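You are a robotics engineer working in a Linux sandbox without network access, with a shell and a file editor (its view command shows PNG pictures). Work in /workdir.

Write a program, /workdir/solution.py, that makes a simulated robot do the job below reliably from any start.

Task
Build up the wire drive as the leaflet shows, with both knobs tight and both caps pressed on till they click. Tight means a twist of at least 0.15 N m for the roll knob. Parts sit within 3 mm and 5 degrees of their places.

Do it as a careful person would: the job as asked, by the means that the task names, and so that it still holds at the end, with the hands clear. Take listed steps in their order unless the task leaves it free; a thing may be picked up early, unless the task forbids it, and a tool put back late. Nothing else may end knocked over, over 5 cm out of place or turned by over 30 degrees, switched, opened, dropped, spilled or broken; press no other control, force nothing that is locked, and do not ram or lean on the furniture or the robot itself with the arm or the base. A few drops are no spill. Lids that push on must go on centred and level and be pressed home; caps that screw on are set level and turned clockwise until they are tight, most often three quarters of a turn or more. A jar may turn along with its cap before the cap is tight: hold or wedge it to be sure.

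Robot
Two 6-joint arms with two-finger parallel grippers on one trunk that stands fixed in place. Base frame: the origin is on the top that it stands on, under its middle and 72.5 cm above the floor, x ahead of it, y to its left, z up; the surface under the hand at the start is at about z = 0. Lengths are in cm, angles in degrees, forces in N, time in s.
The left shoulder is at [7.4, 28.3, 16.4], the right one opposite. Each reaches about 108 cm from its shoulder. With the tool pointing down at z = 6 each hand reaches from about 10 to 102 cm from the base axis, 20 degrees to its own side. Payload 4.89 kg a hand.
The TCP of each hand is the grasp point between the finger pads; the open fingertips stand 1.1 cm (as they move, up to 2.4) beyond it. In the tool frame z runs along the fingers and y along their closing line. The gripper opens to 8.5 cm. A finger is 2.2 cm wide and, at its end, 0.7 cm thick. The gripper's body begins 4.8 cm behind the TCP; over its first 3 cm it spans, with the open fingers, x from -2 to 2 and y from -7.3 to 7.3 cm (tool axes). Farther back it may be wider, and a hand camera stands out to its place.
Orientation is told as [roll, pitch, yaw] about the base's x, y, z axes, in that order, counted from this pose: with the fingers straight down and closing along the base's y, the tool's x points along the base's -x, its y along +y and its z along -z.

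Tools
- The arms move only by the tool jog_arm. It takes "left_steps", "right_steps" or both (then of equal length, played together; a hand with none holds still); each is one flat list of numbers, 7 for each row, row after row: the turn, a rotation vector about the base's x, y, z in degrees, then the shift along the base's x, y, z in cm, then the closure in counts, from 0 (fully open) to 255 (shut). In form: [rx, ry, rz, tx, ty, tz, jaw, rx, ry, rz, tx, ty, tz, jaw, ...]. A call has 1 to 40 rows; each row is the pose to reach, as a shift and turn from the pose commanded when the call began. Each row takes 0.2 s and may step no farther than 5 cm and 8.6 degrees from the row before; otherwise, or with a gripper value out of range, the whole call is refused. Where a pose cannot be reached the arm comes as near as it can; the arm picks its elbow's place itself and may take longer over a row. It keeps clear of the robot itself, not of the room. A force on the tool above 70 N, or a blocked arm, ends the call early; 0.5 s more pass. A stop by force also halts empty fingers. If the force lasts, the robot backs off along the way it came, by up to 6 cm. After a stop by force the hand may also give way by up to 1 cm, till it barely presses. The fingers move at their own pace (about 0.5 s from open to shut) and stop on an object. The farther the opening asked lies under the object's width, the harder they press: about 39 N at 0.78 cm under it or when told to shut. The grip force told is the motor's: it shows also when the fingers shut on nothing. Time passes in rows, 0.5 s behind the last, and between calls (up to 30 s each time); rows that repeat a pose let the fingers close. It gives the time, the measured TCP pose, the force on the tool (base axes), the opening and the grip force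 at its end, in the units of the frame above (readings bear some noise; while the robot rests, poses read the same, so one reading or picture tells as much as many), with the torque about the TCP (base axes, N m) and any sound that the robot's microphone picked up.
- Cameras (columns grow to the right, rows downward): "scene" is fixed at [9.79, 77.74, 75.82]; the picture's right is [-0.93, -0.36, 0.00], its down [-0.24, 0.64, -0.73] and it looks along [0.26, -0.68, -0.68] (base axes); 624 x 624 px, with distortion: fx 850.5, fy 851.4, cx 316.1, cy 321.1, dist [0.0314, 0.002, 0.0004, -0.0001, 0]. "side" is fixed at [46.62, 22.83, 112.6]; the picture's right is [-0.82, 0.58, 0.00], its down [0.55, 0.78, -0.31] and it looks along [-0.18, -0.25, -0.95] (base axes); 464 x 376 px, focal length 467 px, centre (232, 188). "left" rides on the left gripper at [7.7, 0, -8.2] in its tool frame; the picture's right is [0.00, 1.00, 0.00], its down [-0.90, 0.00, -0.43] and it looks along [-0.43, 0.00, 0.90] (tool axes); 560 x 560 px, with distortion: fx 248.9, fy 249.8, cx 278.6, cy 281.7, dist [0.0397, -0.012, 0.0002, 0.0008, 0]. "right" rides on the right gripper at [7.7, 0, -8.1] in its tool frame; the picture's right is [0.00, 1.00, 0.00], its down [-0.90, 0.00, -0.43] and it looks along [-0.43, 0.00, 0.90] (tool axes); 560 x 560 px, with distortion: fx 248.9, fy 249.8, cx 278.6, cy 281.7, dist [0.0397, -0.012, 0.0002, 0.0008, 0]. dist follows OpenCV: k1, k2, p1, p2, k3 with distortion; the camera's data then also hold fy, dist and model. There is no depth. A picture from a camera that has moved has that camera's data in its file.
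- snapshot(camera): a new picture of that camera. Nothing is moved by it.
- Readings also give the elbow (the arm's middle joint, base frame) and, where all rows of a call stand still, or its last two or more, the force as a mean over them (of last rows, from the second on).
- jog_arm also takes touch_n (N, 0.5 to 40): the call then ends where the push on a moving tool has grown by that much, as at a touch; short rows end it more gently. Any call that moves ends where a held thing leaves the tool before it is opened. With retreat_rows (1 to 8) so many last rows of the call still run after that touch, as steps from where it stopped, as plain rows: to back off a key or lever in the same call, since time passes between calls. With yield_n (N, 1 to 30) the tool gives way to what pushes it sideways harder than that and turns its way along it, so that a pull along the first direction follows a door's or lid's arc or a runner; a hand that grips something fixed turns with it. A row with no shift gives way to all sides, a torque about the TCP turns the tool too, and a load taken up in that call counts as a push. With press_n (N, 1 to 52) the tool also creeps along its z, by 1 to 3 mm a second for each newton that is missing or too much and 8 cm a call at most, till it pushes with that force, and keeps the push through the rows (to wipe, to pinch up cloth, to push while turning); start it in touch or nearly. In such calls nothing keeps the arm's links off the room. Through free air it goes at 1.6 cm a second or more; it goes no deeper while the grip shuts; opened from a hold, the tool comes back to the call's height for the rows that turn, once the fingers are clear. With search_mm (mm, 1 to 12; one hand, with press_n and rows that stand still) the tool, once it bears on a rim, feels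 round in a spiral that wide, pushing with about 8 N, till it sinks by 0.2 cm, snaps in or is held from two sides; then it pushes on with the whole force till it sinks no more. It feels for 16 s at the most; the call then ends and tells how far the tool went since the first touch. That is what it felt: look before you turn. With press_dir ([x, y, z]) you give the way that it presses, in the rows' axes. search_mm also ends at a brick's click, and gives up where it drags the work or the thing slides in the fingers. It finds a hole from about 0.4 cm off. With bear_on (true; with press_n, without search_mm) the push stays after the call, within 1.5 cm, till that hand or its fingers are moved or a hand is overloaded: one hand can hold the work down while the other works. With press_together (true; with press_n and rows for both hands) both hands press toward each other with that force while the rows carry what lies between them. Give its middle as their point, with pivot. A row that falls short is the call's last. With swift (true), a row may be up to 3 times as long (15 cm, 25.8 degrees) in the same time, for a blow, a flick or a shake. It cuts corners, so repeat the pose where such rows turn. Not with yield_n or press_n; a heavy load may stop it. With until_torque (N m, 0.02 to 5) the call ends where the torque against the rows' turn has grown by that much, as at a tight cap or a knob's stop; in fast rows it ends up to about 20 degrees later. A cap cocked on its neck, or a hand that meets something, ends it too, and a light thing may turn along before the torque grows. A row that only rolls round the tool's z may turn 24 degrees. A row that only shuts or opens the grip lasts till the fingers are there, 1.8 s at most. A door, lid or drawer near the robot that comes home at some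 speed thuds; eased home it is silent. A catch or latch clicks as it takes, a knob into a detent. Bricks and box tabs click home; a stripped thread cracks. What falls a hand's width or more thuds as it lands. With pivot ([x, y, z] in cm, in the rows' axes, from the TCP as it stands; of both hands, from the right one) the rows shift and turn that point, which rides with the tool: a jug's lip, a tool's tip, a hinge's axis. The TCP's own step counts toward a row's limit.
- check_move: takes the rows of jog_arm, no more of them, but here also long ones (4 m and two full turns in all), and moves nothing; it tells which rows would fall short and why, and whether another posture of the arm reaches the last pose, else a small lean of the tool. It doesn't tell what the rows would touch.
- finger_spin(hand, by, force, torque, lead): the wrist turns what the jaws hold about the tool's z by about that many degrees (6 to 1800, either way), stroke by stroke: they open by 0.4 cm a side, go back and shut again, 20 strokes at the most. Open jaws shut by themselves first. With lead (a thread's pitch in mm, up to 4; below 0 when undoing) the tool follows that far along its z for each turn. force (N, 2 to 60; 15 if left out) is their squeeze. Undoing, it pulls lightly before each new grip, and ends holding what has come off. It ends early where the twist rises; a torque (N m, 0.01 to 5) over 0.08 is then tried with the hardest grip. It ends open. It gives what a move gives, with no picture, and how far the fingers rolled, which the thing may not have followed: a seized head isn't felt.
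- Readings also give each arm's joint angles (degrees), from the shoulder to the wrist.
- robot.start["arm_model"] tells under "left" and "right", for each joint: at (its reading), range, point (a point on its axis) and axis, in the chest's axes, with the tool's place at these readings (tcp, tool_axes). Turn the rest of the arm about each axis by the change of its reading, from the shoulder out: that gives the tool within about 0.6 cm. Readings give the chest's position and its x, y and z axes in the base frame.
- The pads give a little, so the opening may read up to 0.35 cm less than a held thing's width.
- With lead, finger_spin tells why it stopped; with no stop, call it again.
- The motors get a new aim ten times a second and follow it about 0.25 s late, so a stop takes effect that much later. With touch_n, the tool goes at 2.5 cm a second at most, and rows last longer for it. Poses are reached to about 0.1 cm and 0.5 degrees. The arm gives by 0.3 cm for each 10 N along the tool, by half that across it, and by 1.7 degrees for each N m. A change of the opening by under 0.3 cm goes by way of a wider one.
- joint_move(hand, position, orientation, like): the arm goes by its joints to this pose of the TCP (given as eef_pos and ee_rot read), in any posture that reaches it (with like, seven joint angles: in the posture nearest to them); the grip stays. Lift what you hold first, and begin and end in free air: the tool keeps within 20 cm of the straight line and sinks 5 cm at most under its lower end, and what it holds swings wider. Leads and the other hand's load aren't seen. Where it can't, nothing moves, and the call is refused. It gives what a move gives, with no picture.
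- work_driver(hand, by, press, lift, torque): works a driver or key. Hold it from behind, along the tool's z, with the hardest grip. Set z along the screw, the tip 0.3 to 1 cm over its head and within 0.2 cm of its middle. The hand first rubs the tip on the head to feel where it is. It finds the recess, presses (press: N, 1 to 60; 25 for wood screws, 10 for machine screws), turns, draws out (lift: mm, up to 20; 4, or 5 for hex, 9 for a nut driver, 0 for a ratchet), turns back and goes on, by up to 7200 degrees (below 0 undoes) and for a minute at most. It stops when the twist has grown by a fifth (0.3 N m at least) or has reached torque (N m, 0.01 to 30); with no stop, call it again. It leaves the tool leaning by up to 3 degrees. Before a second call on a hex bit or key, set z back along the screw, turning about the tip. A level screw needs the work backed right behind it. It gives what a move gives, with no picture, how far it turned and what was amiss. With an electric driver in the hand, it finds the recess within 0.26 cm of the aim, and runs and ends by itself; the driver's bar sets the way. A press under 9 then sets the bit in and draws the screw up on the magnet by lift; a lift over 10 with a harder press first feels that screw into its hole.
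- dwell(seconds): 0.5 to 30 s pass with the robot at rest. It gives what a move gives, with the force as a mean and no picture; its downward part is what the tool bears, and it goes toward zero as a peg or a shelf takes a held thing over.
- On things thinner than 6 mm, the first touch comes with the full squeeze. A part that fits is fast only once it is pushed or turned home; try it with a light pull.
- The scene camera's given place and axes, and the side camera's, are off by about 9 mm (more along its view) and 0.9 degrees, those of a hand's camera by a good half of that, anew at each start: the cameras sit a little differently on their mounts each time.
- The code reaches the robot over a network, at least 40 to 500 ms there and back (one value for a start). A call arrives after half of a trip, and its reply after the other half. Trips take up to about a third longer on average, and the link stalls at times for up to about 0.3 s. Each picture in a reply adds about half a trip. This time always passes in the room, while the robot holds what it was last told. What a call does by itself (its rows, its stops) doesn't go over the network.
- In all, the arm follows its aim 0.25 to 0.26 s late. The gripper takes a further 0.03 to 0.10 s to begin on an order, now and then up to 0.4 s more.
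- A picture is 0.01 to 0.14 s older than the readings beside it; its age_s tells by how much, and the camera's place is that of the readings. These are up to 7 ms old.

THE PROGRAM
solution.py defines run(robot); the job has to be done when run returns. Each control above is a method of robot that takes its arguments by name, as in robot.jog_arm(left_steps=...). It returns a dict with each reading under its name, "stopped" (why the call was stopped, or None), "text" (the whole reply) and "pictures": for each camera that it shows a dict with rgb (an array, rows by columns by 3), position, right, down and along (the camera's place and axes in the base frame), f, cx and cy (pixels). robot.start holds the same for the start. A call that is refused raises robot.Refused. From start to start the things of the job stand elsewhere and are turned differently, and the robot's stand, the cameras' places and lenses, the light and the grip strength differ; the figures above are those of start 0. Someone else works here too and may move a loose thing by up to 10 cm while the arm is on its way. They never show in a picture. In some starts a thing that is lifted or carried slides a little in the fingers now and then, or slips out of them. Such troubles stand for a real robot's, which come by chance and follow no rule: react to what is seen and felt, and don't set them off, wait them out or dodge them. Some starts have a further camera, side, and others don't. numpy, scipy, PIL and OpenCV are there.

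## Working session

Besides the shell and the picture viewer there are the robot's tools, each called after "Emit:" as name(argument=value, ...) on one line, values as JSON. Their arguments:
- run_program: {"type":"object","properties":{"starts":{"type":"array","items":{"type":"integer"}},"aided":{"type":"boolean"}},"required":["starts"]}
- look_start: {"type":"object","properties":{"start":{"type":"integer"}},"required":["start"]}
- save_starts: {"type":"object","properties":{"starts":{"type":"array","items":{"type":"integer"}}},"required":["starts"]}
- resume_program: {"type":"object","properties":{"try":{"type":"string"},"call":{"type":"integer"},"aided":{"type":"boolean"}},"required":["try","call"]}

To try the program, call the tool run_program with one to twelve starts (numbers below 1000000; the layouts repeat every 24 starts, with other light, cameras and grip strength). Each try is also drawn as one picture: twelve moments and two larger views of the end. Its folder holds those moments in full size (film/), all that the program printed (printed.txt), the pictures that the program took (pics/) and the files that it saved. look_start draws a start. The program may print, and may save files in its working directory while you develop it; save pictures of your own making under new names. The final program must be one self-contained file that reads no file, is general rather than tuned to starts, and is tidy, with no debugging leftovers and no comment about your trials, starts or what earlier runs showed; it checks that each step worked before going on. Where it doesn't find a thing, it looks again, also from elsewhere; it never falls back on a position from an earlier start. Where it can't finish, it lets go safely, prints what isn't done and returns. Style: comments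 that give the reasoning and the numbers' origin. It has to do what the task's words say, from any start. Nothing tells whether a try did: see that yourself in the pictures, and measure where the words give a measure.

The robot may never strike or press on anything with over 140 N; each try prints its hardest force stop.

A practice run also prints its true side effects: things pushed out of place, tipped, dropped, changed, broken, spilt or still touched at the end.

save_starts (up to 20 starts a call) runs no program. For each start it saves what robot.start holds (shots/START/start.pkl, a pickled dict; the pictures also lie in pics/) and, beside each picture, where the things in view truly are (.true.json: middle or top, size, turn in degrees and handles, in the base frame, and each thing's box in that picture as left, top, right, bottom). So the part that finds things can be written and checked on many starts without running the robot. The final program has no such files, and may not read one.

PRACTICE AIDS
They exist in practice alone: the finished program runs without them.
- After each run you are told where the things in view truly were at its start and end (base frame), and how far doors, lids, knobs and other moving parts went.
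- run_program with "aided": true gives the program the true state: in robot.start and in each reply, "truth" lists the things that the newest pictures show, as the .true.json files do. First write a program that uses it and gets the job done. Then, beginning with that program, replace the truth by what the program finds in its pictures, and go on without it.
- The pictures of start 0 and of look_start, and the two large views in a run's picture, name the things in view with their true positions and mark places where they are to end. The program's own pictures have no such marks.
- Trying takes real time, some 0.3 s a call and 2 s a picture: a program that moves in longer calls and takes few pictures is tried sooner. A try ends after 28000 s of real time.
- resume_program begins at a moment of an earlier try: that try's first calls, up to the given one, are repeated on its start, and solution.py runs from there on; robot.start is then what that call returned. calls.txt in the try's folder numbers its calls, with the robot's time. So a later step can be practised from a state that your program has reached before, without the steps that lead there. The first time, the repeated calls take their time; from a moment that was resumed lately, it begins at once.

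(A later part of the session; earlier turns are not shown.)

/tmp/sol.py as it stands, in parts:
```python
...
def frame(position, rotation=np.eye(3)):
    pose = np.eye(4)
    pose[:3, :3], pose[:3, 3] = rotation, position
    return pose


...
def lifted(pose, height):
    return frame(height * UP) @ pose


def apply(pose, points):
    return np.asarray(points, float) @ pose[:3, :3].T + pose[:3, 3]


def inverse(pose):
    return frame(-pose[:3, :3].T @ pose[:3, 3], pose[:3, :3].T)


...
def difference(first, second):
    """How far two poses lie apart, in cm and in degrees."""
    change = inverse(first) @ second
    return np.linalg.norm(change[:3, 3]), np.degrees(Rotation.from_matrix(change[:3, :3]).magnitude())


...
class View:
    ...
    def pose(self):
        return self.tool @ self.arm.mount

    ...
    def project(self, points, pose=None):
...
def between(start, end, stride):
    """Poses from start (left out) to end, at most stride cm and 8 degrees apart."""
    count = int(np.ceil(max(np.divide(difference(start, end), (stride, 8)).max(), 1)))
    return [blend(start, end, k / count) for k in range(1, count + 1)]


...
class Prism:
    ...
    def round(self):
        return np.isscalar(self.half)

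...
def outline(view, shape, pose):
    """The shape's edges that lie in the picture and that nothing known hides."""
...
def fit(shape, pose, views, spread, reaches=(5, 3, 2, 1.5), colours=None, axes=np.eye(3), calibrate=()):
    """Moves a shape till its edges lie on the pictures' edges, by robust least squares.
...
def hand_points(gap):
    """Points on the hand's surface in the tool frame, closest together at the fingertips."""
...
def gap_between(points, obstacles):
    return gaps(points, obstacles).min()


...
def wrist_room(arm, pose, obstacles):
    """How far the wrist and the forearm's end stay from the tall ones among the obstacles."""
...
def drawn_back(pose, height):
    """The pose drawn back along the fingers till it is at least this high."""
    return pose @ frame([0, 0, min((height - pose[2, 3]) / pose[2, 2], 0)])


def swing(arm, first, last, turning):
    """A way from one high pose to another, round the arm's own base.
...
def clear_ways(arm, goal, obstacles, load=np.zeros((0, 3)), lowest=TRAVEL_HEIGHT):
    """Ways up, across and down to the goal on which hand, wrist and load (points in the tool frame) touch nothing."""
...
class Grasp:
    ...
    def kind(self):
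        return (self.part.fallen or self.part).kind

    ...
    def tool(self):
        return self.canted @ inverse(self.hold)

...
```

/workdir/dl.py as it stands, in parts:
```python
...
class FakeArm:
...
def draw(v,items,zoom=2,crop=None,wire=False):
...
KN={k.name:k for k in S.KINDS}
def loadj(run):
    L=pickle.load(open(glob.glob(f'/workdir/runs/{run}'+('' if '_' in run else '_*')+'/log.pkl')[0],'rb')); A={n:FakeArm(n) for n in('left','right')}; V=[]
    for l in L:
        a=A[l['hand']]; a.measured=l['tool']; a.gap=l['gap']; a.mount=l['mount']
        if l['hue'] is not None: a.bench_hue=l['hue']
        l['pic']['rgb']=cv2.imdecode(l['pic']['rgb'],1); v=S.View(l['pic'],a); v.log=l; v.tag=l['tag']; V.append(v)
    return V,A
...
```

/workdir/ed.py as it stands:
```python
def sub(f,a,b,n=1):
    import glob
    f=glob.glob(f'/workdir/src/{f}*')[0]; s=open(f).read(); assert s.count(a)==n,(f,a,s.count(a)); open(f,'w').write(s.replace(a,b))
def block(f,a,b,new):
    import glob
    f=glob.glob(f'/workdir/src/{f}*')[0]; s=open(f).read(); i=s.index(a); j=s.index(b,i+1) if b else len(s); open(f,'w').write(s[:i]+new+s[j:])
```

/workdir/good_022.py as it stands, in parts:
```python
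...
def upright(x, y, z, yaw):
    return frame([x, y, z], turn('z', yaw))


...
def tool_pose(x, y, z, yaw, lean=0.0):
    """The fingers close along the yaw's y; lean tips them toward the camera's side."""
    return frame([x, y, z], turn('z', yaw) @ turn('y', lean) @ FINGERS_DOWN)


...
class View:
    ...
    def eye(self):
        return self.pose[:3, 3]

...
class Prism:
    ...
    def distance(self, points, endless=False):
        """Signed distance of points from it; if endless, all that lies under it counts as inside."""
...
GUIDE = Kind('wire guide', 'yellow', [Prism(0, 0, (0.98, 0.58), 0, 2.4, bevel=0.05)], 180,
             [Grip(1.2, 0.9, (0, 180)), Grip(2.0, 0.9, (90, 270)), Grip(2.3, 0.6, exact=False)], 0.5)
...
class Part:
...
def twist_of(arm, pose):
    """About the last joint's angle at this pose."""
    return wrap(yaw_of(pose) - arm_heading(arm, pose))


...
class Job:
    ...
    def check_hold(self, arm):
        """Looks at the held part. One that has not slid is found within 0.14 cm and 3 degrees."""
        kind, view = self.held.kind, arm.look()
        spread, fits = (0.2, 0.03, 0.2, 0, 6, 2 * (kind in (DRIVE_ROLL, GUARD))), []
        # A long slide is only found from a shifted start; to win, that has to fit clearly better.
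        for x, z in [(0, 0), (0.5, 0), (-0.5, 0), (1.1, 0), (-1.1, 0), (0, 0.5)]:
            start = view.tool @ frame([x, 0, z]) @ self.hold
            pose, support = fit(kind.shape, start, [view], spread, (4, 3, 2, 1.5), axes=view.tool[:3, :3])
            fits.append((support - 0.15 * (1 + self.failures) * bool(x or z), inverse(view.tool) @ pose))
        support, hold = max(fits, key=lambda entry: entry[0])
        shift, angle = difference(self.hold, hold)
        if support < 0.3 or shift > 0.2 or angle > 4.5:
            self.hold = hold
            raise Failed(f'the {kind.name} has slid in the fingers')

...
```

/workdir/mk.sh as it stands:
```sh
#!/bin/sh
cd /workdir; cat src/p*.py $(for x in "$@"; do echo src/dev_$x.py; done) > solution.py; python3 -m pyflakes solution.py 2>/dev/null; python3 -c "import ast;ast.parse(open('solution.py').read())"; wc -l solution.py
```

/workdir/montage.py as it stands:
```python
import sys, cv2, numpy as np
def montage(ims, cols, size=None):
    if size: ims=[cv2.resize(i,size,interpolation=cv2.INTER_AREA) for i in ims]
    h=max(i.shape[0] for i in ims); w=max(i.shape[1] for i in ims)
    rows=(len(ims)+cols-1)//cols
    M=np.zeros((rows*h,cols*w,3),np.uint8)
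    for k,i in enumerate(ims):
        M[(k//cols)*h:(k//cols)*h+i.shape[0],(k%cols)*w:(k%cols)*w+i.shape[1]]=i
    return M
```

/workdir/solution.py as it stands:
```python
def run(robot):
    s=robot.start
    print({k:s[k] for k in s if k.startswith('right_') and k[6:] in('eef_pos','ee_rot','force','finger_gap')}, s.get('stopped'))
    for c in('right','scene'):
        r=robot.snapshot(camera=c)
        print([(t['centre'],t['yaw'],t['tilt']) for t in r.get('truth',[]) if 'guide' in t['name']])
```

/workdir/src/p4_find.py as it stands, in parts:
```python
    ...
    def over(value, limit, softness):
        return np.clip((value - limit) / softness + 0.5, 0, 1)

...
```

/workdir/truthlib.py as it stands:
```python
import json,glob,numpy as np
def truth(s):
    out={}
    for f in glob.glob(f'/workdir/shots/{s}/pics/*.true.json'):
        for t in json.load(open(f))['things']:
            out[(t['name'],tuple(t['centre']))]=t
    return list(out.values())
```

```bash
cd /workdir && python3 - <<'E'
from ed import *
block('p5','def clear_ways','# ---------------------------------------------------------------------------- choosing a grasp','''def clear_ways(arm, goal, obstacles, load=np.zeros((0, 3)), lowest=TRAVEL_HEIGHT):
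    """Ways up, across and down to the goal on which hand, wrist and load (points in the tool frame) touch nothing."""
    points = np.vstack([hand_points(round(arm.gap, 1))[::3], load])

    def room(pose):
        return [gap_between(apply(pose, points), obstacles), wrist_room(arm, pose, obstacles)]

    def free(way, ends):
        """It keeps 1.2 off, tried every 1.5 so that no pin is passed over. If an end is closer, it may stay as close."""
        needed = np.min([[1.4, 1.4]] + [room(end) for end in ends], 0) - 0.2
        return all(np.all(room(pose) > needed) for leg in zip(way, way[1:]) for pose in between(*leg, 1.5))

    def exits(pose, height):
        """A leaning hand leaves along its fingers or straight up."""
        ways = [drawn_back(pose, height), lifted(pose, max(height - pose[2, 3], 0))]
        ways = ways[:1] if difference(*ways)[0] < 2 else ways
        return [end for end in ways if free([pose, end], [pose])]

    for height in sorted({lowest, TRAVEL_HEIGHT, 24, 33}):
        for turning, first, last in product([(0, 1), (0.5, 1), (0, 0.5)], exits(arm.aim, height), exits(goal, height)):
            way = swing(arm, first, last, turning)
            if free(way, [first, last] if height >= TRAVEL_HEIGHT else []):     # a low way gets no such leave
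                yield way + [goal]


''')
E
grep -n -B3 -A3 "slid" runs/023_start1010/trace.txt runs/021_start67/trace.txt | cut -c1-220; grep -h "check_hold FAILED" runs/0*/trace.txt | sed 's/.*FAILED//' | sort | uniq -c
```

```text
runs/023_start1010/trace.txt-21-[95 154] pick True (37.85 -35.94 0.00|89.9 0.0) gap 2.03 cpu 0.2
runs/023_start1010/trace.txt-22-[98 158]     look 21 held err(tool) [-0.02  0.02 -0.03] yaw 0 tilt 0
runs/023_start1010/trace.txt-23-[98 158]      check_hold sup 0.72 diff 0.01 1.2
runs/023_start1010/trace.txt:24:[98 158] check_hold FAILED the wire guide has slid in the fingers
runs/023_start1010/trace.txt:25:[98 158] insert FAILED the wire guide has slid in the fingers
runs/023_start1010/trace.txt-26-[100 162]     jog_arm {'touch_n': 15} [35.09, -13.04, 14.9] [0.3, 0.3, 0.4] 2.03 []
runs/023_start1010/trace.txt-27-[104 170]     jog_arm {'touch_n': 5} [37.78, -35.85, 3.35] [0.4, -0.1, -0.3] 2.03 ['stopped in row 15 (right hand): touch']
runs/023_start1010/trace.txt-28-[106 173] set_down [ 38.1 -36.    1. ] cpu 0.5
--
runs/021_start67/trace.txt-14-[83 135] pick True (47.30 8.20 0.00|-122.9 0.0) gap 2.03 cpu 0.2
runs/021_start67/trace.txt-15-[86 139]     look 20 held err(tool) [-0.05  0.03  0.02] yaw -0 tilt 0
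runs/021_start67/trace.txt-16-[86 139]      check_hold sup 0.65 diff 0.02 1.4
runs/021_start67/trace.txt:17:[86 139] check_hold FAILED the wire guide has slid in the fingers
runs/021_start67/trace.txt:18:[86 139] insert FAILED the wire guide has slid in the fingers
runs/021_start67/trace.txt-19-[88 143]     jog_arm {'touch_n': 15} [35.1, -12.97, 14.79] [0.1, -1.0, -0.3] 2.03 []
runs/021_start67/trace.txt-20-[92 152]     jog_arm {'touch_n': 5} [37.98, 27.75, 3.29] [-0.5, -0.7, 1.0] 2.03 ['stopped in row 15 (left hand): touch']
runs/021_start67/trace.txt-21-[94 155] set_down [38.  27.8  1. ] cpu 0.5
      1  the drive roll has slid in the fingers
      1  the pressure arm has slid in the fingers
      2  the pressure roll has slid in the fingers
      2  the roll spacer has slid in the fingers
      2  the wire guide has slid in the fingers
```

```bash
cd /workdir && cat > t36.py <<'E'
from dl import *
ims=[]
for run,k in (('023_start1010',21),('021_start67',20),('023_start1004',23)):
    V,A=loadj(run); v=V[k]; v.arm.mount=v.log['mount']; kind=KN[v.log['kind']]; hold=v.log['hold']
    spread=(0.2, 0.03, 0.2, 0, 6, 0); row=[]
    for x, z in [(0, 0), (0.5, 0), (-0.5, 0), (1.1, 0), (-1.1, 0), (0, 0.5)]:
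        start=v.tool@S.frame([x,0,z])@hold
        pose,sup=S.fit(kind.shape,start,[v],spread,(4,3,2,1.5),axes=v.tool[:3,:3])
        h=S.inverse(v.tool)@pose
        print(run,x,z,'%.2f'%sup,(h-hold)[:3,3],'%.1f'%S.difference(h,hold)[1],len(S.outline(v,kind.shape,pose)))
        row.append((sup,pose))
    u=v.project(S.apply(v.tool@hold,[[0,0,1.2]]))[0]
    for pose in (row[0][1],max(row[1:],key=lambda r:r[0])[1]):
        ims.append(draw(v,[(kind.shape,pose)],zoom=3,crop=(u[0]-55,u[1]-55,u[0]+55,u[1]+55))[:325,:325])
cv2.imwrite('v/a.png',np.vstack([np.hstack(ims[0::2]),np.hstack(ims[1::2])]))
E
python3 t36.py
```

```text
023_start1010 0 0 0.72 [-0.01  0.   -0.01] 1.2 17
023_start1010 0.5 0 0.22 [0.6  0.   0.05] 0.8 19
023_start1010 -0.5 0 0.07 [-0.48  0.    0.02] 0.6 17
023_start1010 1.1 0 0.54 [1.17 0.   0.  ] 3.2 27
023_start1010 -1.1 0 0.31 [-1.11  0.   -0.01] 0.2 19
023_start1010 0 0.5 0.98 [-0.23  0.    0.41] 2.5 17
021_start67 0 0 0.65 [0.02 0.   0.  ] 1.4 17
021_start67 0.5 0 0.11 [0.57 0.   0.04] 0.4 19
021_start67 -0.5 0 0.08 [-0.5  0.   0. ] 0.0 17
021_start67 1.1 0 0.57 [1.18 0.   0.  ] 2.9 25
021_start67 -1.1 0 0.31 [-1.1   0.   -0.01] 1.0 19
021_start67 0 0.5 0.91 [-0.2   0.    0.33] 0.0 17
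023_start1004 0 0 0.96 [-0.03 -0.    0.05] 1.3 17
023_start1004 0.5 0 0.12 [0.54 0.   0.03] 0.2 17
023_start1004 -0.5 0 0.06 [-0.49 -0.    0.01] 0.3 18
023_start1004 1.1 0 0.51 [1.07 0.   0.03] 3.1 25
023_start1004 -1.1 0 0.35 [-1.06  0.    0.05] 0.8 19
023_start1004 0 0.5 0.84 [-0.21 -0.    0.35] 0.1 17
```

View /workdir/v/a.png

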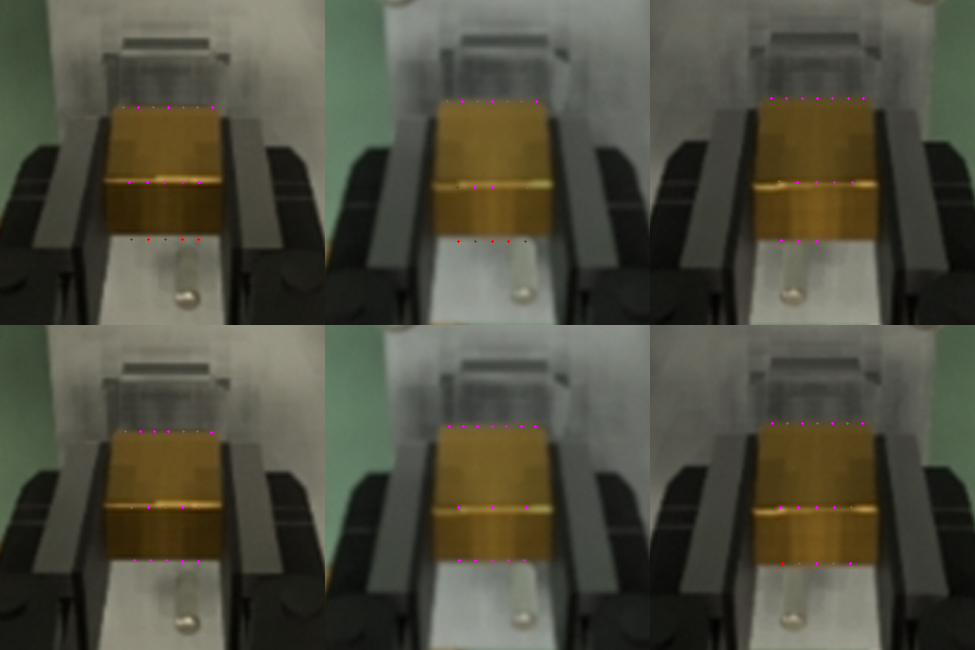

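```bash
cd /workdir && python3 - <<'E'
from ed import *
sub('p7','''        # A long slide is only found from a shifted start; to win, that has to fit clearly better.
        for x, z in [(0, 0), (0.5, 0), (-0.5, 0), (1.1, 0), (-1.1, 0), (0, 0.5)]:''','''        # A long slide is only found from a shifted start; to win, that has to fit clearly better.
        # A guide shows just three parallel edges between the fingers, which do not tell its distance.
        for x, z in [(0, 0), (0.5, 0), (-0.5, 0), (1.1, 0), (-1.1, 0)] + [(0, 0.5)] * (kind is not GUIDE):''')
E
cat > t37.py <<'E'
from dl import *
import time, importlib.util
spec=importlib.util.spec_from_file_location('old','good_022.py'); O=importlib.util.module_from_spec(spec); sys.modules['old']=O; spec.loader.exec_module(O)
F=S.upright(35.77,-20,0,0.1)
for M,name in ((O,'old'),(S,'new')):
    obs=[(M.TRUNK,np.eye(4)),(M.FIXTURE,F)]
    a=FakeArm('right'); a.aim=S.tool_pose(34.89,-12.04,13.67,0); a.gap=2.0; a.twist=M.twist_of(a,a.aim)
    load=M.Part(M.GUIDE,S.inverse(S.tool_pose(0,0,3.3,0))@S.upright(0,0,0,90)).surface
    worst=[]; t0=time.time()
    for x in range(30,56,4):
        for y in range(-52,-30,4):
            for yaw in (0,-30,-60,30):
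                way=next(M.clear_ways(a,S.tool_pose(x,y,6.8,yaw),obs,load,8),None)
                if way is None: worst.append(np.nan); continue
                pts=np.vstack([M.hand_points(2.0),load])
                worst.append(min(M.gap_between(S.apply(p,pts),obs) for leg in zip(way[:-1],way[1:-1]) for p in S.between(*leg,0.7)))
    w=np.array(worst); print(name,len(w),'none',np.isnan(w).sum(),'min',np.nanmin(w),'below0',(w<0).sum(),'below .8',(w<.8).sum(),time.time()-t0)
E
python3 t37.py
```

```text
old 168 none 0 min -0.768437500000001 below0 12 below .8 22 18.635189056396484
new 168 none 0 min 0.1666553590338014 below0 0 below .8 4 28.43141770362854
```

```bash
cd /workdir && sed -i 's/hand_points(round(arm.gap, 1))\[::3\]/hand_points(round(arm.gap, 1))[::4]/' src/p5_plan.py && sed -i "s/((O,'old'),(S,'new'))/((S,'new'),)/" t37.py && python3 t37.py; sed -i 's/\[::4\], load/[::2], load/' src/p5_plan.py; python3 t37.py; cat t15.py
```

```text
new 168 none 0 min 1.5999999999999996 below0 0 below .8 0 27.415363550186157
new 168 none 0 min 1.5999999999999996 below0 0 below .8 0 30.51561665534973
from dl import *
import t8,time
L=pickle.load(open('layouts.pkl','rb'))
def job(n):
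    A={k:FakeArm(k) for k in('left','right')}
    for k in A: A[k].aim=S.tool_pose(42,59*A[k].side,36,0); A[k].gap=8.5; A[k].twist=0
    J=S.Job.__new__(S.Job); J.arms=list(A.values()); J.own_body=[(S.TRUNK,np.eye(4))]+BASES; F=L[n]['F']; J.fixed=J.own_body+[(getattr(S,k),p) for k,p in L[n]['sur']]+[(S.FIXTURE,F)]; J.fixture=F
    J.loose=[S.Part(KN[k],p) for k,p in L[n]['parts']]; J.seated=[]; J.held=None; J.reaches=lambda a,t:True; J.spoiled=[]; J.unsure=[]
    return J
if __name__=='__main__':
  for n in map(int,sys.argv[1:]):
    J=job(n); o=[]
    for kind,seat in S.SEATS:
        seat=J.fixture@seat; p=J.plan_direct(kind,seat)
        if p:
            g=p[0]
            if g.room<.4: o.append('tight '+t8.G(g))
        else:
            g=J.plan_fetch([p for p in J.loose if p.kind is kind],kind); o.append('FETCH '+(t8.G(g) if g else 'NONE '+kind.name+str([(p.pose[:2,3]-J.fixture[:2,3]).round(1) for p in J.loose if p.kind is kind])))
        if g: J.loose.remove(g.part)
        else: J.loose.remove([p for p in J.loose if p.kind is kind][0])
        J.seated.append(S.Part(kind,seat))
    print(n,J.fixture[:2,3],*['\n    '+x for x in o],flush=True)
```

```bash
cd /workdir && ./mk.sh && diff good_022.py solution.py
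```

```text
1710 solution.py
992c992
<     points = np.vstack([hand_points(round(arm.gap, 1))[::3], load])
---
>     points = np.vstack([hand_points(round(arm.gap, 1))[::2], load])
995c995
<         return np.minimum([gap_between(apply(pose, points), obstacles), wrist_room(arm, pose, obstacles)], 1.4)
---
>         return [gap_between(apply(pose, points), obstacles), wrist_room(arm, pose, obstacles)]
997,1000c997,1000
<     def free(poses, *ends):
<         """Where a stretch begins or ends close to something, it may stay about as close."""
<         needed = np.min([room(end) for end in ends], 0) - 0.2
<         return all(np.all(room(pose) > needed) for pose in poses)
---
>     def free(way, ends):
>         """It keeps 1.2 off, tried every 1.5 so that no pin is passed over. If an end is closer, it may stay as close."""
>         needed = np.min([[1.4, 1.4]] + [room(end) for end in ends], 0) - 0.2
>         return all(np.all(room(pose) > needed) for leg in zip(way, way[1:]) for pose in between(*leg, 1.5))
1006c1006
<         return [end for end in ways if free(between(pose, end, 2), pose)]
---
>         return [end for end in ways if free([pose, end], [pose])]
1011c1011
<             if free(way[1:-1], first, last):
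---
>             if free(way, [first, last] if height >= TRAVEL_HEIGHT else []):     # a low way gets no such leave
1576c1576,1577
<         for x, z in [(0, 0), (0.5, 0), (-0.5, 0), (1.1, 0), (-1.1, 0), (0, 0.5)]:
---
>         # A guide shows just three parallel edges between the fingers, which do not tell its distance.
>         for x, z in [(0, 0), (0.5, 0), (-0.5, 0), (1.1, 0), (-1.1, 0)] + [(0, 0.5)] * (kind is not GUIDE):
```

Emit:
run_program(starts=[1012,1013,1014,1015,1016,1017,1018,1019,1020,1021,1022,1023])

```text
start 1012: the program ran to its end; ended at 1036 s after 365 calls; force stops 0; side effects: none; picture: runs/027_start1012/film.png
truly, at the start (base frame, cm): wire guide middle [9.1, 12.6, 1.2], turned 112.0 degrees; wire guide middle [44.8, 9.8, 1.2], turned 25.0 degrees; wire guide middle [13.3, -13.9, 1.2], turned -58.0 degrees; roll spacer middle [29.0, 8.8, 0.4], turned -105.0 degrees; drive roll middle [36.9, 22.1, 0.6], turned -102.0 degrees; pressure arm middle [35.0, 34.3, 1.5], turned -14.0 degrees; pressure roll middle [36.7, 14.9, 0.6], turned 104.0 degrees; roll spacer middle [29.4, -31.3, 0.4], turned -14.0 degrees; drive roll middle [48.0, -16.1, 0.6], turned -142.0 degrees; pressure arm middle [17.9, -24.8, 1.5], turned 113.0 degrees; pressure roll middle [12.5, -0.9, 0.6], turned 150.0 degrees; drive guard middle [52.8, -29.2, 1.4], turned 3.0 degrees; roll knob middle [48.5, 5.7, 0.8], turned 61.0 degrees; axle cap middle [21.6, 8.1, 0.7], turned -70.0 degrees; roll knob middle [50.6, -5.1, 0.8], turned 164.0 degrees; axle cap middle [25.4, 1.0, 0.7], turned 55.0 degrees
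truly, at the end (base frame, cm): wire guide middle [35.0, -13.0, 7.2], turned 89.0 degrees; wire guide middle [35.0, 3.0, 7.2], turned 90.0 degrees; wire guide middle [35.0, -5.0, 7.2], turned -90.0 degrees; roll spacer middle [33.1, -1.3, 6.4], turned -167.0 degrees; drive roll middle [33.0, -8.7, 7.4], turned -86.0 degrees; pressure arm middle [38.2, -10.6, 7.5], turned -50.0 degrees; pressure roll middle [36.6, -8.7, 7.4], turned 110.0 degrees; roll spacer middle [33.0, -8.6, 6.4], turned 42.0 degrees; drive roll middle [33.0, -1.3, 7.4], turned -90.0 degrees; pressure arm middle [38.2, 0.6, 7.5], turned 51.0 degrees; pressure roll middle [36.6, -1.4, 7.4], turned 139.0 degrees; drive guard middle [35.6, -5.0, 12.0], turned -90.0 degrees; roll knob middle [33.0, -8.7, 8.8], turned 12.0 degrees; axle cap middle [36.6, -1.3, 8.7], turned -63.0 degrees; roll knob middle [33.0, -1.3, 8.8], turned 160.0 degrees; axle cap middle [36.6, -8.7, 8.7], turned 54.0 degrees
The wire drive is built up.

start 1013: the program ran to its end; ended at 978 s after 387 calls; force stops 0; side effects: none; picture: runs/027_start1013/film.png
truly, at the start (base frame, cm): wire guide middle [51.4, -14.8, 1.2], turned 28.0 degrees; wire guide middle [39.3, 10.6, 1.2], turned -8.0 degrees; wire guide middle [39.7, -31.6, 1.2], turned 99.0 degrees; roll spacer middle [21.0, 19.6, 0.4], turned 30.0 degrees; drive roll middle [41.0, 23.4, 0.6], turned -75.0 degrees; pressure arm middle [20.1, -1.7, 1.5], turned -45.0 degrees; pressure roll middle [46.3, 8.4, 0.6], turned -17.0 degrees; roll spacer middle [18.5, -26.2, 0.4], turned 83.0 degrees; drive roll middle [10.1, -6.9, 0.6], turned 134.0 degrees; pressure arm middle [29.6, -21.5, 1.5], turned 65.0 degrees; pressure roll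 middle [28.8, -32.9, 0.6], turned -5.0 degrees; drive guard middle [53.3, -33.3, 1.4], turned 110.0 degrees; roll knob middle [34.3, 11.4, 0.8], turned 85.0 degrees; axle cap middle [28.1, 15.2, 0.7], turned -73.0 degrees; roll knob middle [18.0, -32.4, 0.8], turned 161.0 degrees; axle cap middle [38.7, -19.5, 0.7], turned 55.0 degrees
truly, at the end (base frame, cm): wire guide middle [35.0, -13.0, 7.2], turned 90.0 degrees; wire guide middle [35.0, 3.0, 7.2], turned -90.0 degrees; wire guide middle [35.0, -5.0, 7.2], turned 90.0 degrees; roll spacer middle [33.0, -8.7, 6.4], turned -1.0 degrees; drive roll middle [33.0, -8.7, 7.4], turned -90.0 degrees; pressure arm middle [38.2, -10.6, 7.5], turned -50.0 degrees; pressure roll middle [36.7, -8.7, 7.4], turned -23.0 degrees; roll spacer middle [33.0, -1.3, 6.4], turned 153.0 degrees; drive roll middle [33.0, -1.3, 7.4], turned -176.0 degrees; pressure arm middle [38.1, 0.7, 7.5], turned 50.0 degrees; pressure roll middle [36.6, -1.2, 7.4], turned 28.0 degrees; drive guard middle [35.7, -5.0, 12.0], turned -90.0 degrees; roll knob middle [33.0, -8.7, 8.8], turned 39.0 degrees; axle cap middle [36.6, -8.7, 8.7], turned -89.0 degrees; roll knob middle [33.0, -1.3, 8.8], turned -176.0 degrees; axle cap middle [36.5, -1.2, 8.7], turned 119.0 degrees
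The wire drive is built up.

start 1014: the program ran to its end; ended at 1154 s after 467 calls; force stops 0; side effects: none; picture: runs/027_start1014/film.png
truly, at the start (base frame, cm): wire guide middle [39.4, -30.1, 1.2], turned 98.0 degrees; wire guide middle [29.2, 22.2, 1.2], turned -151.0 degrees; wire guide middle [36.8, 2.3, 1.2], turned 148.0 degrees; roll spacer middle [17.9, -6.4, 0.4], turned -76.0 degrees; drive roll middle [28.6, 11.7, 0.6], turned -17.0 degrees; pressure arm middle [11.3, 13.2, 1.5], turned -102.0 degrees; pressure roll middle [38.3, 7.5, 0.6], turned 40.0 degrees; roll spacer middle [23.3, -6.6, 0.4], turned -83.0 degrees; drive roll middle [8.1, -5.5, 0.6], turned -75.0 degrees; pressure arm middle [38.9, -45.4, 1.5], turned -85.0 degrees; pressure roll middle [32.4, -29.0, 0.6], turned -62.0 degrees; drive guard middle [59.3, -35.3, 1.4], turned 137.0 degrees; roll knob middle [24.7, 22.0, 0.8], turned 91.0 degrees; axle cap middle [27.8, 4.5, 0.7], turned 16.0 degrees; roll knob middle [47.6, 3.5, 0.8], turned -107.0 degrees; axle cap middle [55.8, -14.1, 0.7], turned 141.0 degrees
truly, at the end (base frame, cm): wire guide middle [35.0, -18.0, 7.2], turned 90.0 degrees; wire guide middle [35.0, -10.0, 7.2], turned 90.0 degrees; wire guide middle [35.0, -2.0, 7.2], turned 90.0 degrees; drive roll middle [33.0, -13.7, 7.4], turned -1.0 degrees; pressure arm middle [38.1, -15.6, 7.5], turned -50.0 degrees; pressure roll middle [36.6, -6.3, 7.4], turned 55.0 degrees; roll spacer middle [33.0, -6.3, 6.4], turned -37.0 degrees; drive roll middle [33.0, -6.3, 7.4], turned -179.0 degrees; pressure arm middle [38.2, -4.4, 7.5], turned 50.0 degrees; pressure roll middle [36.6, -13.7, 7.4], turned -61.0 degrees; drive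 guard middle [35.6, -10.0, 12.0], turned -90.0 degrees; roll knob middle [33.0, -13.7, 8.8], turned 33.0 degrees; axle cap middle [36.6, -13.7, 8.7], turned 6.0 degrees; roll knob middle [33.0, -6.3, 8.8], turned -139.0 degrees; axle cap middle [36.6, -6.3, 8.7], turned 143.0 degrees
Trouble: the roll spacer does not go home.
Trouble: the right arm did not get through: stopped in row 19 (right hand): the held thing left the tool; the commanded pose is now the measured one.
The wire drive is built up.

start 1015: the program ran to its end; ended at 1154 s after 524 calls; force stops 0; side effects: none; picture: runs/027_start1015/film.png
truly, at the start (base frame, cm): wire guide middle [11.5, -22.9, 1.2], turned -98.0 degrees; wire guide middle [27.3, -24.4, 1.2], turned 108.0 degrees; wire guide middle [32.5, 21.1, 1.2], turned -86.0 degrees; roll spacer middle [37.1, 31.3, 0.4], turned -43.0 degrees; drive roll middle [19.6, 30.1, 0.6], turned 19.0 degrees; pressure arm middle [28.3, 27.5, 1.5], turned -171.0 degrees; pressure roll middle [42.4, 38.6, 0.6], turned 16.0 degrees; roll spacer middle [24.2, 17.4, 0.4], turned 61.0 degrees; drive roll middle [15.6, 12.6, 0.6], turned 21.0 degrees; pressure arm middle [30.3, -14.5, 1.5], turned -74.0 degrees; pressure roll middle [20.2, 2.1, 0.6], turned -35.0 degrees; drive guard middle [51.7, -9.3, 1.4], turned 81.0 degrees; roll knob middle [32.2, 36.5, 0.8], turned 50.0 degrees; axle cap middle [8.7, 17.1, 0.7], turned -87.0 degrees; roll knob middle [16.9, -12.8, 0.8], turned -5.0 degrees; axle cap middle [20.3, -32.6, 0.7], turned -125.0 degrees
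truly, at the end (base frame, cm): wire guide middle [35.0, 13.0, 7.2], turned -90.0 degrees; wire guide middle [35.0, 5.0, 7.2], turned 90.0 degrees; wire guide middle [35.0, -3.0, 7.2], turned -90.0 degrees; roll spacer middle [33.0, 8.7, 6.4], turned -105.0 degrees; drive roll middle [33.0, 8.7, 7.4], turned 0.0 degrees; pressure arm middle [38.1, 10.6, 7.5], turned 50.0 degrees; pressure roll middle [36.6, 8.7, 7.4], turned 0.0 degrees; roll spacer middle [33.0, 1.3, 6.4], turned 45.0 degrees; drive roll middle [33.0, 1.3, 7.4], turned 92.0 degrees; pressure arm middle [38.1, -0.6, 7.5], turned -51.0 degrees; pressure roll middle [36.5, 1.4, 7.4], turned -1.0 degrees; drive guard middle [35.6, 5.0, 12.0], turned -90.0 degrees; roll knob middle [33.0, 8.7, 8.8], turned -27.0 degrees; axle cap middle [36.5, 1.3, 8.7], turned -72.0 degrees; roll knob middle [33.0, 1.3, 8.8], turned -26.0 degrees; wire drive leaflet middle [58.5, 33.4, 13.3], turned -95.0 degrees
Trouble: the left arm did not get through: stopped in row 7 (left hand): the held thing left the tool; the commanded pose is now the measured one.
Trouble: the left arm did not get through: stopped in row 4 (left hand): the held thing left the tool; the commanded pose is now the measured one.
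The wire drive is built up.

start 1016: the program ran to its end; ended at 1040 s after 403 calls; force stops 0; side effects: none; picture: runs/027_start1016/film.png
truly, at the start (base frame, cm): wire guide middle [2.8, 16.4, 1.2], turned -97.0 degrees; wire guide middle [13.8, 6.4, 1.2], turned -177.0 degrees; wire guide middle [29.9, -10.9, 1.2], turned 30.0 degrees; roll spacer middle [32.8, 41.8, 0.4], turned 118.0 degrees; drive roll middle [31.5, 20.9, 0.6], turned -26.0 degrees; pressure arm middle [8.5, 23.6, 1.5], turned 56.0 degrees; pressure roll middle [40.2, 38.9, 0.6], turned 134.0 degrees; roll spacer middle [47.2, 0.4, 0.4], turned -15.0 degrees; drive roll middle [21.3, -7.9, 0.6], turned -172.0 degrees; pressure arm middle [36.5, -29.9, 1.5], turned 77.0 degrees; pressure roll middle [15.4, 13.0, 0.6], turned -96.0 degrees; drive guard middle [59.3, -15.4, 1.4], turned 162.0 degrees; roll knob middle [23.1, 24.8, 0.8], turned 144.0 degrees; axle cap middle [30.6, 31.9, 0.7], turned 68.0 degrees; roll knob middle [39.8, -14.5, 0.8], turned -17.0 degrees; axle cap middle [39.0, -10.2, 0.7], turned 27.0 degrees
truly, at the end (base frame, cm): wire guide middle [35.0, -3.0, 7.2], turned -90.0 degrees; wire guide middle [35.0, 5.0, 7.2], turned -91.0 degrees; wire guide middle [35.0, 13.0, 7.2], turned 90.0 degrees; roll spacer middle [33.0, 1.3, 6.4], turned 27.0 degrees; drive roll middle [32.9, 1.3, 7.4], turned -89.0 degrees; pressure arm middle [38.2, 10.7, 7.5], turned 50.0 degrees; pressure roll middle [36.6, 1.3, 7.4], turned 86.0 degrees; roll spacer middle [33.0, 8.7, 6.4], turned -157.0 degrees; drive roll middle [33.0, 8.7, 7.4], turned -180.0 degrees; pressure arm middle [38.2, -0.6, 7.5], turned -50.0 degrees; pressure roll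 middle [36.6, 8.7, 7.4], turned -66.0 degrees; drive guard middle [35.6, 5.1, 12.0], turned -90.0 degrees; roll knob middle [33.0, 8.7, 8.8], turned 112.0 degrees; axle cap middle [36.6, 1.3, 8.7], turned 31.0 degrees; roll knob middle [33.0, 1.3, 8.8], turned -22.0 degrees; axle cap middle [36.6, 8.7, 8.7], turned -10.0 degrees
The wire drive is built up.

start 1017: the program ran to its end; ended at 1110 s after 519 calls; force stops 0; side effects: none; picture: runs/027_start1017/film.png
truly, at the start (base frame, cm): wire guide middle [42.7, 9.1, 1.2], turned -3.0 degrees; wire guide middle [38.0, 22.3, 1.2], turned -63.0 degrees; wire guide middle [-0.6, -12.0, 1.2], turned 127.0 degrees; roll spacer middle [21.2, 24.0, 0.4], turned 50.0 degrees; drive roll middle [24.8, 29.6, 0.6], turned 4.0 degrees; pressure arm middle [13.5, 12.6, 1.5], turned 94.0 degrees; pressure roll middle [32.6, 15.2, 0.6], turned 138.0 degrees; roll spacer middle [24.9, -15.9, 0.4], turned -121.0 degrees; drive roll middle [10.7, 1.7, 0.6], turned 52.0 degrees; pressure arm middle [4.8, -21.7, 1.5], turned 170.0 degrees; pressure roll middle [17.9, -15.7, 0.6], turned 60.0 degrees; drive guard middle [54.7, -26.6, 1.4], turned 126.0 degrees; roll knob middle [44.0, -7.6, 0.8], turned 37.0 degrees; axle cap middle [17.3, -6.5, 0.7], turned -101.0 degrees; roll knob middle [57.1, -3.6, 0.8], turned 63.0 degrees; axle cap middle [36.0, -22.8, 0.7], turned 151.0 degrees
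truly, at the end (base frame, cm): wire guide middle [30.0, 8.0, 7.2], turned -90.0 degrees; wire guide middle [30.0, -8.0, 7.2], turned -90.0 degrees; wire guide middle [30.0, 0.0, 7.2], turned 90.0 degrees; roll spacer middle [28.0, 3.7, 6.4], turned 17.0 degrees; drive roll middle [28.0, 3.7, 7.4], turned 1.0 degrees; pressure arm middle [33.1, -5.6, 7.5], turned -51.0 degrees; pressure roll middle [31.6, 3.7, 7.4], turned 80.0 degrees; roll spacer middle [28.0, -3.7, 6.4], turned -103.0 degrees; drive roll middle [27.9, -3.7, 7.4], turned 89.0 degrees; pressure arm middle [33.2, 5.6, 7.5], turned 51.0 degrees; pressure roll middle [31.5, -3.6, 7.4], turned 31.0 degrees; drive guard middle [30.6, 0.0, 12.0], turned -90.0 degrees; roll knob middle [28.0, -3.7, 8.8], turned 39.0 degrees; axle cap middle [31.5, -3.7, 8.7], turned -119.0 degrees; roll knob middle [28.0, 3.7, 8.8], turned 82.0 degrees; axle cap middle [31.6, 3.7, 8.7], turned -175.0 degrees
Trouble: the left arm did not get through: stopped in row 1 (left hand): the held thing left the tool; the commanded pose is now the measured one.
Trouble: the left arm did not get through: stopped in row 4 (left hand): the held thing left the tool; the commanded pose is now the measured one.
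The wire drive is built up.

start 1018: the program ran to its end; ended at 969 s after 414 calls; force stops 0; side effects: none; picture: runs/027_start1018/film.png
truly, at the start (base frame, cm): wire guide middle [33.8, 21.3, 1.2], turned -96.0 degrees; wire guide middle [23.3, -29.9, 1.2], turned -82.0 degrees; wire guide middle [42.8, -16.9, 1.2], turned 160.0 degrees; roll spacer middle [17.9, -0.4, 0.4], turned 41.0 degrees; drive roll middle [7.4, 17.6, 0.6], turned -19.0 degrees; pressure arm middle [24.8, 10.4, 1.5], turned -145.0 degrees; pressure roll middle [14.5, 7.2, 0.6], turned -179.0 degrees; roll spacer middle [23.2, -38.5, 0.4], turned 154.0 degrees; drive roll middle [15.8, -36.7, 0.6], turned 11.0 degrees; pressure arm middle [7.0, -14.3, 1.5], turned -66.0 degrees; pressure roll middle [51.0, -16.9, 0.6], turned 130.0 degrees; drive guard middle [51.5, -33.1, 1.4], turned -19.0 degrees; roll knob middle [14.1, -18.1, 0.8], turned 157.0 degrees; axle cap middle [14.5, -5.6, 0.7], turned -167.0 degrees; roll knob middle [36.8, -38.8, 0.8], turned 162.0 degrees; axle cap middle [30.9, -24.4, 0.7], turned 51.0 degrees
truly, at the end (base frame, cm): wire guide middle [30.0, -10.0, 7.2], turned -90.0 degrees; wire guide middle [30.0, -2.0, 7.2], turned -90.0 degrees; wire guide middle [30.0, -18.0, 7.2], turned 90.0 degrees; roll spacer middle [28.0, -13.7, 6.4], turned 9.0 degrees; drive roll middle [27.9, -13.7, 7.4], turned -1.0 degrees; pressure arm middle [33.2, -4.4, 7.5], turned 49.0 degrees; pressure roll middle [31.6, -13.6, 7.4], turned -165.0 degrees; roll spacer middle [28.1, -6.3, 6.4], turned -100.0 degrees; drive roll middle [27.9, -6.3, 7.4], turned -1.0 degrees; pressure arm middle [33.2, -15.6, 7.5], turned -51.0 degrees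; pressure roll middle [31.6, -6.2, 7.4], turned 148.0 degrees; drive guard middle [30.6, -9.9, 12.0], turned -90.0 degrees; roll knob middle [28.0, -6.3, 8.8], turned 130.0 degrees; axle cap middle [31.6, -13.7, 8.7], turned 163.0 degrees; roll knob middle [28.0, -13.7, 8.8], turned -172.0 degrees; axle cap middle [31.6, -6.3, 8.7], turned 112.0 degrees
The wire drive is built up.

start 1019: the program ran to its end; ended at 1226 s after 556 calls; force stops 0; side effects: none; picture: runs/027_start1019/film.png
truly, at the start (base frame, cm): wire guide middle [27.1, 1.6, 1.2], turned -109.0 degrees; wire guide middle [37.2, -0.4, 1.2], turned -10.0 degrees; wire guide middle [31.2, -42.7, 1.2], turned -47.0 degrees; roll spacer middle [11.6, -19.9, 0.4], turned 10.0 degrees; drive roll middle [40.8, 9.0, 0.6], turned -79.0 degrees; pressure arm middle [33.3, 7.6, 1.5], turned 37.0 degrees; pressure roll middle [23.6, 14.7, 0.6], turned -104.0 degrees; roll spacer middle [48.9, -22.4, 0.4], turned 123.0 degrees; drive roll middle [8.6, -29.1, 0.6], turned 139.0 degrees; pressure arm middle [17.4, -31.1, 1.5], turned -177.0 degrees; pressure roll middle [42.5, -24.4, 0.6], turned 102.0 degrees; drive guard middle [48.7, -41.5, 1.4], turned 143.0 degrees; roll knob middle [23.0, 20.5, 0.8], turned 146.0 degrees; axle cap middle [42.2, -19.6, 0.7], turned 106.0 degrees; roll knob middle [19.3, -11.8, 0.8], turned -169.0 degrees; axle cap middle [19.7, -20.2, 0.7], turned -169.0 degrees
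truly, at the end (base frame, cm): wire guide middle [30.0, -23.0, 7.2], turned -90.0 degrees; wire guide middle [30.0, -15.0, 7.2], turned -90.0 degrees; wire guide middle [30.0, -6.9, 7.2], turned 90.0 degrees; roll spacer middle [27.9, -11.3, 6.4], turned 37.0 degrees; drive roll middle [28.0, -18.7, 7.4], turned -91.0 degrees; pressure arm middle [33.2, -20.6, 7.5], turned -51.0 degrees; pressure roll middle [31.6, -18.7, 7.4], turned -99.0 degrees; roll spacer middle [28.0, -18.7, 6.4], turned 135.0 degrees; drive roll middle [27.9, -11.3, 7.4], turned 90.0 degrees; pressure arm middle [33.1, -9.3, 7.5], turned 48.0 degrees; pressure roll middle [31.5, -11.2, 7.4], turned 107.0 degrees; drive guard middle [30.6, -14.9, 12.0], turned -90.0 degrees; roll knob middle [28.0, -11.3, 8.8], turned 94.0 degrees; roll knob middle [28.0, -18.7, 8.8], turned 157.0 degrees; axle cap middle [31.6, -18.7, 8.7], turned 176.0 degrees
Trouble: the right arm did not get through: stopped in row 7 (right hand): the held thing left the tool; the commanded pose is now the measured one.
Trouble: the right arm did not get through: stopped in row 18 (right hand): the held thing left the tool; the commanded pose is now the measured one.
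The wire drive is built up.

start 1020: the program ran to its end; ended at 934 s after 394 calls; force stops 0; side effects: none; picture: runs/027_start1020/film.png
truly, at the start (base frame, cm): wire guide middle [46.1, 8.7, 1.2], turned 97.0 degrees; wire guide middle [16.5, 21.1, 1.2], turned 152.0 degrees; wire guide middle [19.3, -9.8, 1.2], turned -99.0 degrees; roll spacer middle [30.1, -31.9, 0.4], turned 54.0 degrees; drive roll middle [39.9, 20.1, 0.6], turned 56.0 degrees; pressure arm middle [13.9, -2.3, 1.5], turned 65.0 degrees; pressure roll middle [35.7, 9.7, 0.6], turned -54.0 degrees; roll spacer middle [8.3, -24.8, 0.4], turned -82.0 degrees; drive roll middle [24.7, -42.7, 0.6], turned 36.0 degrees; pressure arm middle [37.9, -46.4, 1.5], turned -139.0 degrees; pressure roll middle [46.6, -30.0, 0.6], turned 88.0 degrees; drive guard middle [57.8, -46.7, 1.4], turned -151.0 degrees; roll knob middle [41.5, 1.1, 0.8], turned 19.0 degrees; axle cap middle [23.8, 1.7, 0.7], turned -12.0 degrees; roll knob middle [31.9, -40.0, 0.8], turned 26.0 degrees; axle cap middle [24.3, -31.1, 0.7], turned 67.0 degrees
truly, at the end (base frame, cm): wire guide middle [35.0, -15.0, 7.2], turned 91.0 degrees; wire guide middle [35.0, -7.0, 7.2], turned 90.0 degrees; wire guide middle [35.0, -23.0, 7.2], turned -90.0 degrees; roll spacer middle [33.0, -18.7, 6.4], turned 84.0 degrees; drive roll middle [33.0, -18.7, 7.4], turned 0.0 degrees; pressure arm middle [38.2, -9.4, 7.5], turned 51.0 degrees; pressure roll middle [36.6, -18.7, 7.4], turned -67.0 degrees; drive roll middle [33.0, -11.3, 7.4], turned 91.0 degrees; pressure arm middle [38.2, -20.6, 7.5], turned -51.0 degrees; pressure roll middle [36.7, -11.3, 7.4], turned 117.0 degrees; drive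 guard middle [35.6, -14.9, 12.0], turned -90.0 degrees; roll knob middle [33.0, -11.3, 8.8], turned -23.0 degrees; axle cap middle [36.6, -18.7, 8.7], turned -2.0 degrees; roll knob middle [33.0, -18.7, 8.8], turned 43.0 degrees; axle cap middle [36.7, -11.3, 8.7], turned 83.0 degrees
The wire drive is built up.

start 1021: the program ran to its end; ended at 1067 s after 386 calls; force stops 0; side effects: none; picture: runs/027_start1021/film.png
truly, at the start (base frame, cm): wire guide middle [4.6, -12.4, 1.2], turned -82.0 degrees; wire guide middle [3.9, 11.2, 1.2], turned -27.0 degrees; wire guide middle [19.8, -3.9, 1.2], turned -108.0 degrees; roll spacer middle [21.3, 10.3, 0.4], turned 107.0 degrees; drive roll middle [47.0, 2.0, 0.6], turned 6.0 degrees; pressure arm middle [40.4, 26.3, 1.5], turned 35.0 degrees; pressure roll middle [36.7, 12.7, 0.6], turned -18.0 degrees; roll spacer middle [45.3, -18.9, 0.4], turned 28.0 degrees; drive roll middle [25.6, -42.0, 0.6], turned 18.0 degrees; pressure arm middle [22.7, -10.7, 1.5], turned 109.0 degrees; pressure roll middle [38.7, -27.4, 0.6], turned -55.0 degrees; drive guard middle [55.1, -34.2, 1.4], turned 60.0 degrees; roll knob middle [39.3, 20.2, 0.8], turned -50.0 degrees; axle cap middle [28.6, 7.5, 0.7], turned 132.0 degrees; roll knob middle [36.0, -21.5, 0.8], turned -33.0 degrees; axle cap middle [32.8, -27.7, 0.7], turned 19.0 degrees
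truly, at the end (base frame, cm): wire guide middle [35.0, -5.0, 7.2], turned -90.0 degrees; wire guide middle [35.0, -13.0, 7.2], turned -90.0 degrees; wire guide middle [35.0, 3.0, 7.2], turned -89.0 degrees; roll spacer middle [33.0, -8.7, 6.4], turned 82.0 degrees; drive roll middle [33.0, -1.3, 7.4], turned 0.0 degrees; pressure arm middle [38.2, -10.6, 7.5], turned -50.0 degrees; pressure roll middle [36.6, -1.4, 7.4], turned -21.0 degrees; roll spacer middle [33.0, -1.2, 6.4], turned 57.0 degrees; drive roll middle [33.0, -8.7, 7.4], turned 89.0 degrees; pressure arm middle [38.2, 0.6, 7.5], turned 51.0 degrees; pressure roll middle [36.6, -8.7, 7.4], turned -29.0 degrees; drive guard middle [35.6, -5.0, 12.0], turned -90.0 degrees; roll knob middle [33.0, -1.3, 8.8], turned -110.0 degrees; axle cap middle [36.6, -1.3, 8.7], turned 116.0 degrees; roll knob middle [33.0, -8.7, 8.8], turned -36.0 degrees; axle cap middle [36.6, -8.7, 8.7], turned 52.0 degrees
The wire drive is built up.

start 1022: the program ran to its end; ended at 1048 s after 416 calls; force stops 0; side effects: none; picture: runs/027_start1022/film.png
truly, at the start (base frame, cm): wire guide middle [8.7, -27.1, 1.2], turned -34.0 degrees; wire guide middle [22.8, 14.9, 1.2], turned -120.0 degrees; wire guide middle [46.1, -15.3, 1.2], turned 177.0 degrees; roll spacer middle [18.8, 17.6, 0.4], turned 91.0 degrees; drive roll middle [3.7, 8.8, 0.6], turned -160.0 degrees; pressure arm middle [38.1, 9.2, 1.5], turned 129.0 degrees; pressure roll middle [30.1, 15.2, 0.6], turned 139.0 degrees; roll spacer middle [10.5, 2.9, 0.4], turned 156.0 degrees; drive roll middle [52.2, -18.7, 0.6], turned -94.0 degrees; pressure arm middle [21.8, -41.3, 1.5], turned 157.0 degrees; pressure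 roll middle [10.3, -7.2, 0.6], turned 157.0 degrees; drive guard middle [42.4, -37.0, 1.4], turned 0.0 degrees; roll knob middle [30.6, 32.0, 0.8], turned -144.0 degrees; axle cap middle [17.7, 3.1, 0.7], turned -102.0 degrees; roll knob middle [4.6, -21.6, 0.8], turned 72.0 degrees; axle cap middle [41.7, -0.6, 0.7], turned -95.0 degrees
truly, at the end (base frame, cm): wire guide middle [30.0, 3.0, 7.2], turned -90.0 degrees; wire guide middle [30.0, -5.0, 7.2], turned -90.0 degrees; wire guide middle [30.0, -13.0, 7.2], turned -90.0 degrees; roll spacer middle [28.0, -8.7, 6.4], turned 61.0 degrees; drive roll middle [28.0, -8.7, 7.4], turned -89.0 degrees; pressure arm middle [33.2, -10.6, 7.5], turned -50.0 degrees; pressure roll middle [31.6, -8.7, 7.4], turned 138.0 degrees; roll spacer middle [28.0, -1.3, 6.4], turned -176.0 degrees; drive roll middle [28.0, -1.3, 7.4], turned -91.0 degrees; pressure arm middle [33.1, 0.6, 7.5], turned 50.0 degrees; pressure roll middle [31.5, -1.3, 7.4], turned 84.0 degrees; drive guard middle [30.6, -5.1, 12.0], turned -90.0 degrees; roll knob middle [28.0, -8.7, 8.8], turned 131.0 degrees; axle cap middle [31.6, -8.7, 8.7], turned -86.0 degrees; roll knob middle [28.0, -1.3, 8.8], turned 36.0 degrees; axle cap middle [31.5, -1.3, 8.7], turned -88.0 degrees
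The wire drive is built up.

start 1023: the program ran to its end; ended at 1219 s after 654 calls; force stops 0; side effects: none; picture: runs/027_start1023/film.png
truly, at the start (base frame, cm): wire guide middle [32.3, 18.6, 1.2], turned 151.0 degrees; wire guide middle [14.6, -19.4, 1.2], turned -110.0 degrees; wire guide middle [8.9, 5.3, 1.2], turned 45.0 degrees; roll spacer middle [36.5, 15.6, 0.4], turned -178.0 degrees; drive roll middle [13.5, 15.8, 0.6], turned -1.0 degrees; pressure arm middle [26.0, 31.6, 1.5], turned -120.0 degrees; pressure roll middle [34.8, 34.7, 0.6], turned 152.0 degrees; roll spacer middle [40.7, -5.4, 0.4], turned 71.0 degrees; drive roll middle [22.6, 18.8, 0.6], turned -176.0 degrees; pressure arm middle [32.6, -31.0, 1.5], turned -81.0 degrees; pressure roll middle [47.8, -11.6, 0.6], turned 41.0 degrees; drive guard middle [51.6, -28.9, 1.4], turned -164.0 degrees; roll knob middle [19.8, 12.1, 0.8], turned 173.0 degrees; axle cap middle [42.3, 15.1, 0.7], turned -36.0 degrees; roll knob middle [16.8, 3.5, 0.8], turned -127.0 degrees; axle cap middle [20.4, -26.5, 0.7], turned -147.0 degrees
truly, at the end (base frame, cm): wire guide middle [30.0, 0.0, 7.2], turned 90.0 degrees; wire guide middle [30.0, 8.0, 7.2], turned -90.0 degrees; wire guide middle [30.0, -8.0, 7.2], turned 90.0 degrees; roll spacer middle [28.0, -3.8, 6.4], turned 159.0 degrees; drive roll middle [13.5, 15.8, 0.6], turned -1.0 degrees; pressure arm middle [26.0, 31.6, 1.5], turned -120.0 degrees; pressure roll middle [34.8, 34.7, 0.6], turned 152.0 degrees; roll spacer middle [40.6, -4.2, 0.4], turned 63.0 degrees; drive roll middle [22.6, 18.8, 0.6], turned -176.0 degrees; pressure arm middle [32.6, -31.0, 1.5], turned -81.0 degrees; pressure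 roll middle [47.8, -11.6, 0.6], turned 41.0 degrees; drive guard middle [51.6, -28.9, 1.4], turned -164.0 degrees; roll knob middle [19.8, 12.1, 0.8], turned 173.0 degrees; axle cap middle [42.3, 15.1, 0.7], turned -36.0 degrees; roll knob middle [16.8, 3.5, 0.8], turned -127.0 degrees; axle cap middle [20.4, -26.5, 0.7], turned -147.0 degrees
Trouble: the fingers did not get hold of the roll spacer: they shut to 0.56 cm.
Trouble: no roll spacer is to be seen within reach.
Trouble: no roll spacer is to be seen within reach.
Trouble: no roll spacer is to be seen within reach.
Trouble: no roll spacer is to be seen within reach.
Trouble: the fingers did not get hold of the roll spacer: they touched something on the way down.
Trouble: the fingers did not get hold of the roll spacer: they shut to 0.0 cm.
Trouble: no roll spacer is to be seen within reach.
Trouble: no roll spacer is to be seen within reach.
Trouble: no roll spacer is to be seen within reach.
Not done, still to be put in: roll spacer, pressure arm, pressure arm, drive roll, drive roll, pressure roll, pressure roll, roll knob, roll knob, axle cap, axle cap, drive guard
```

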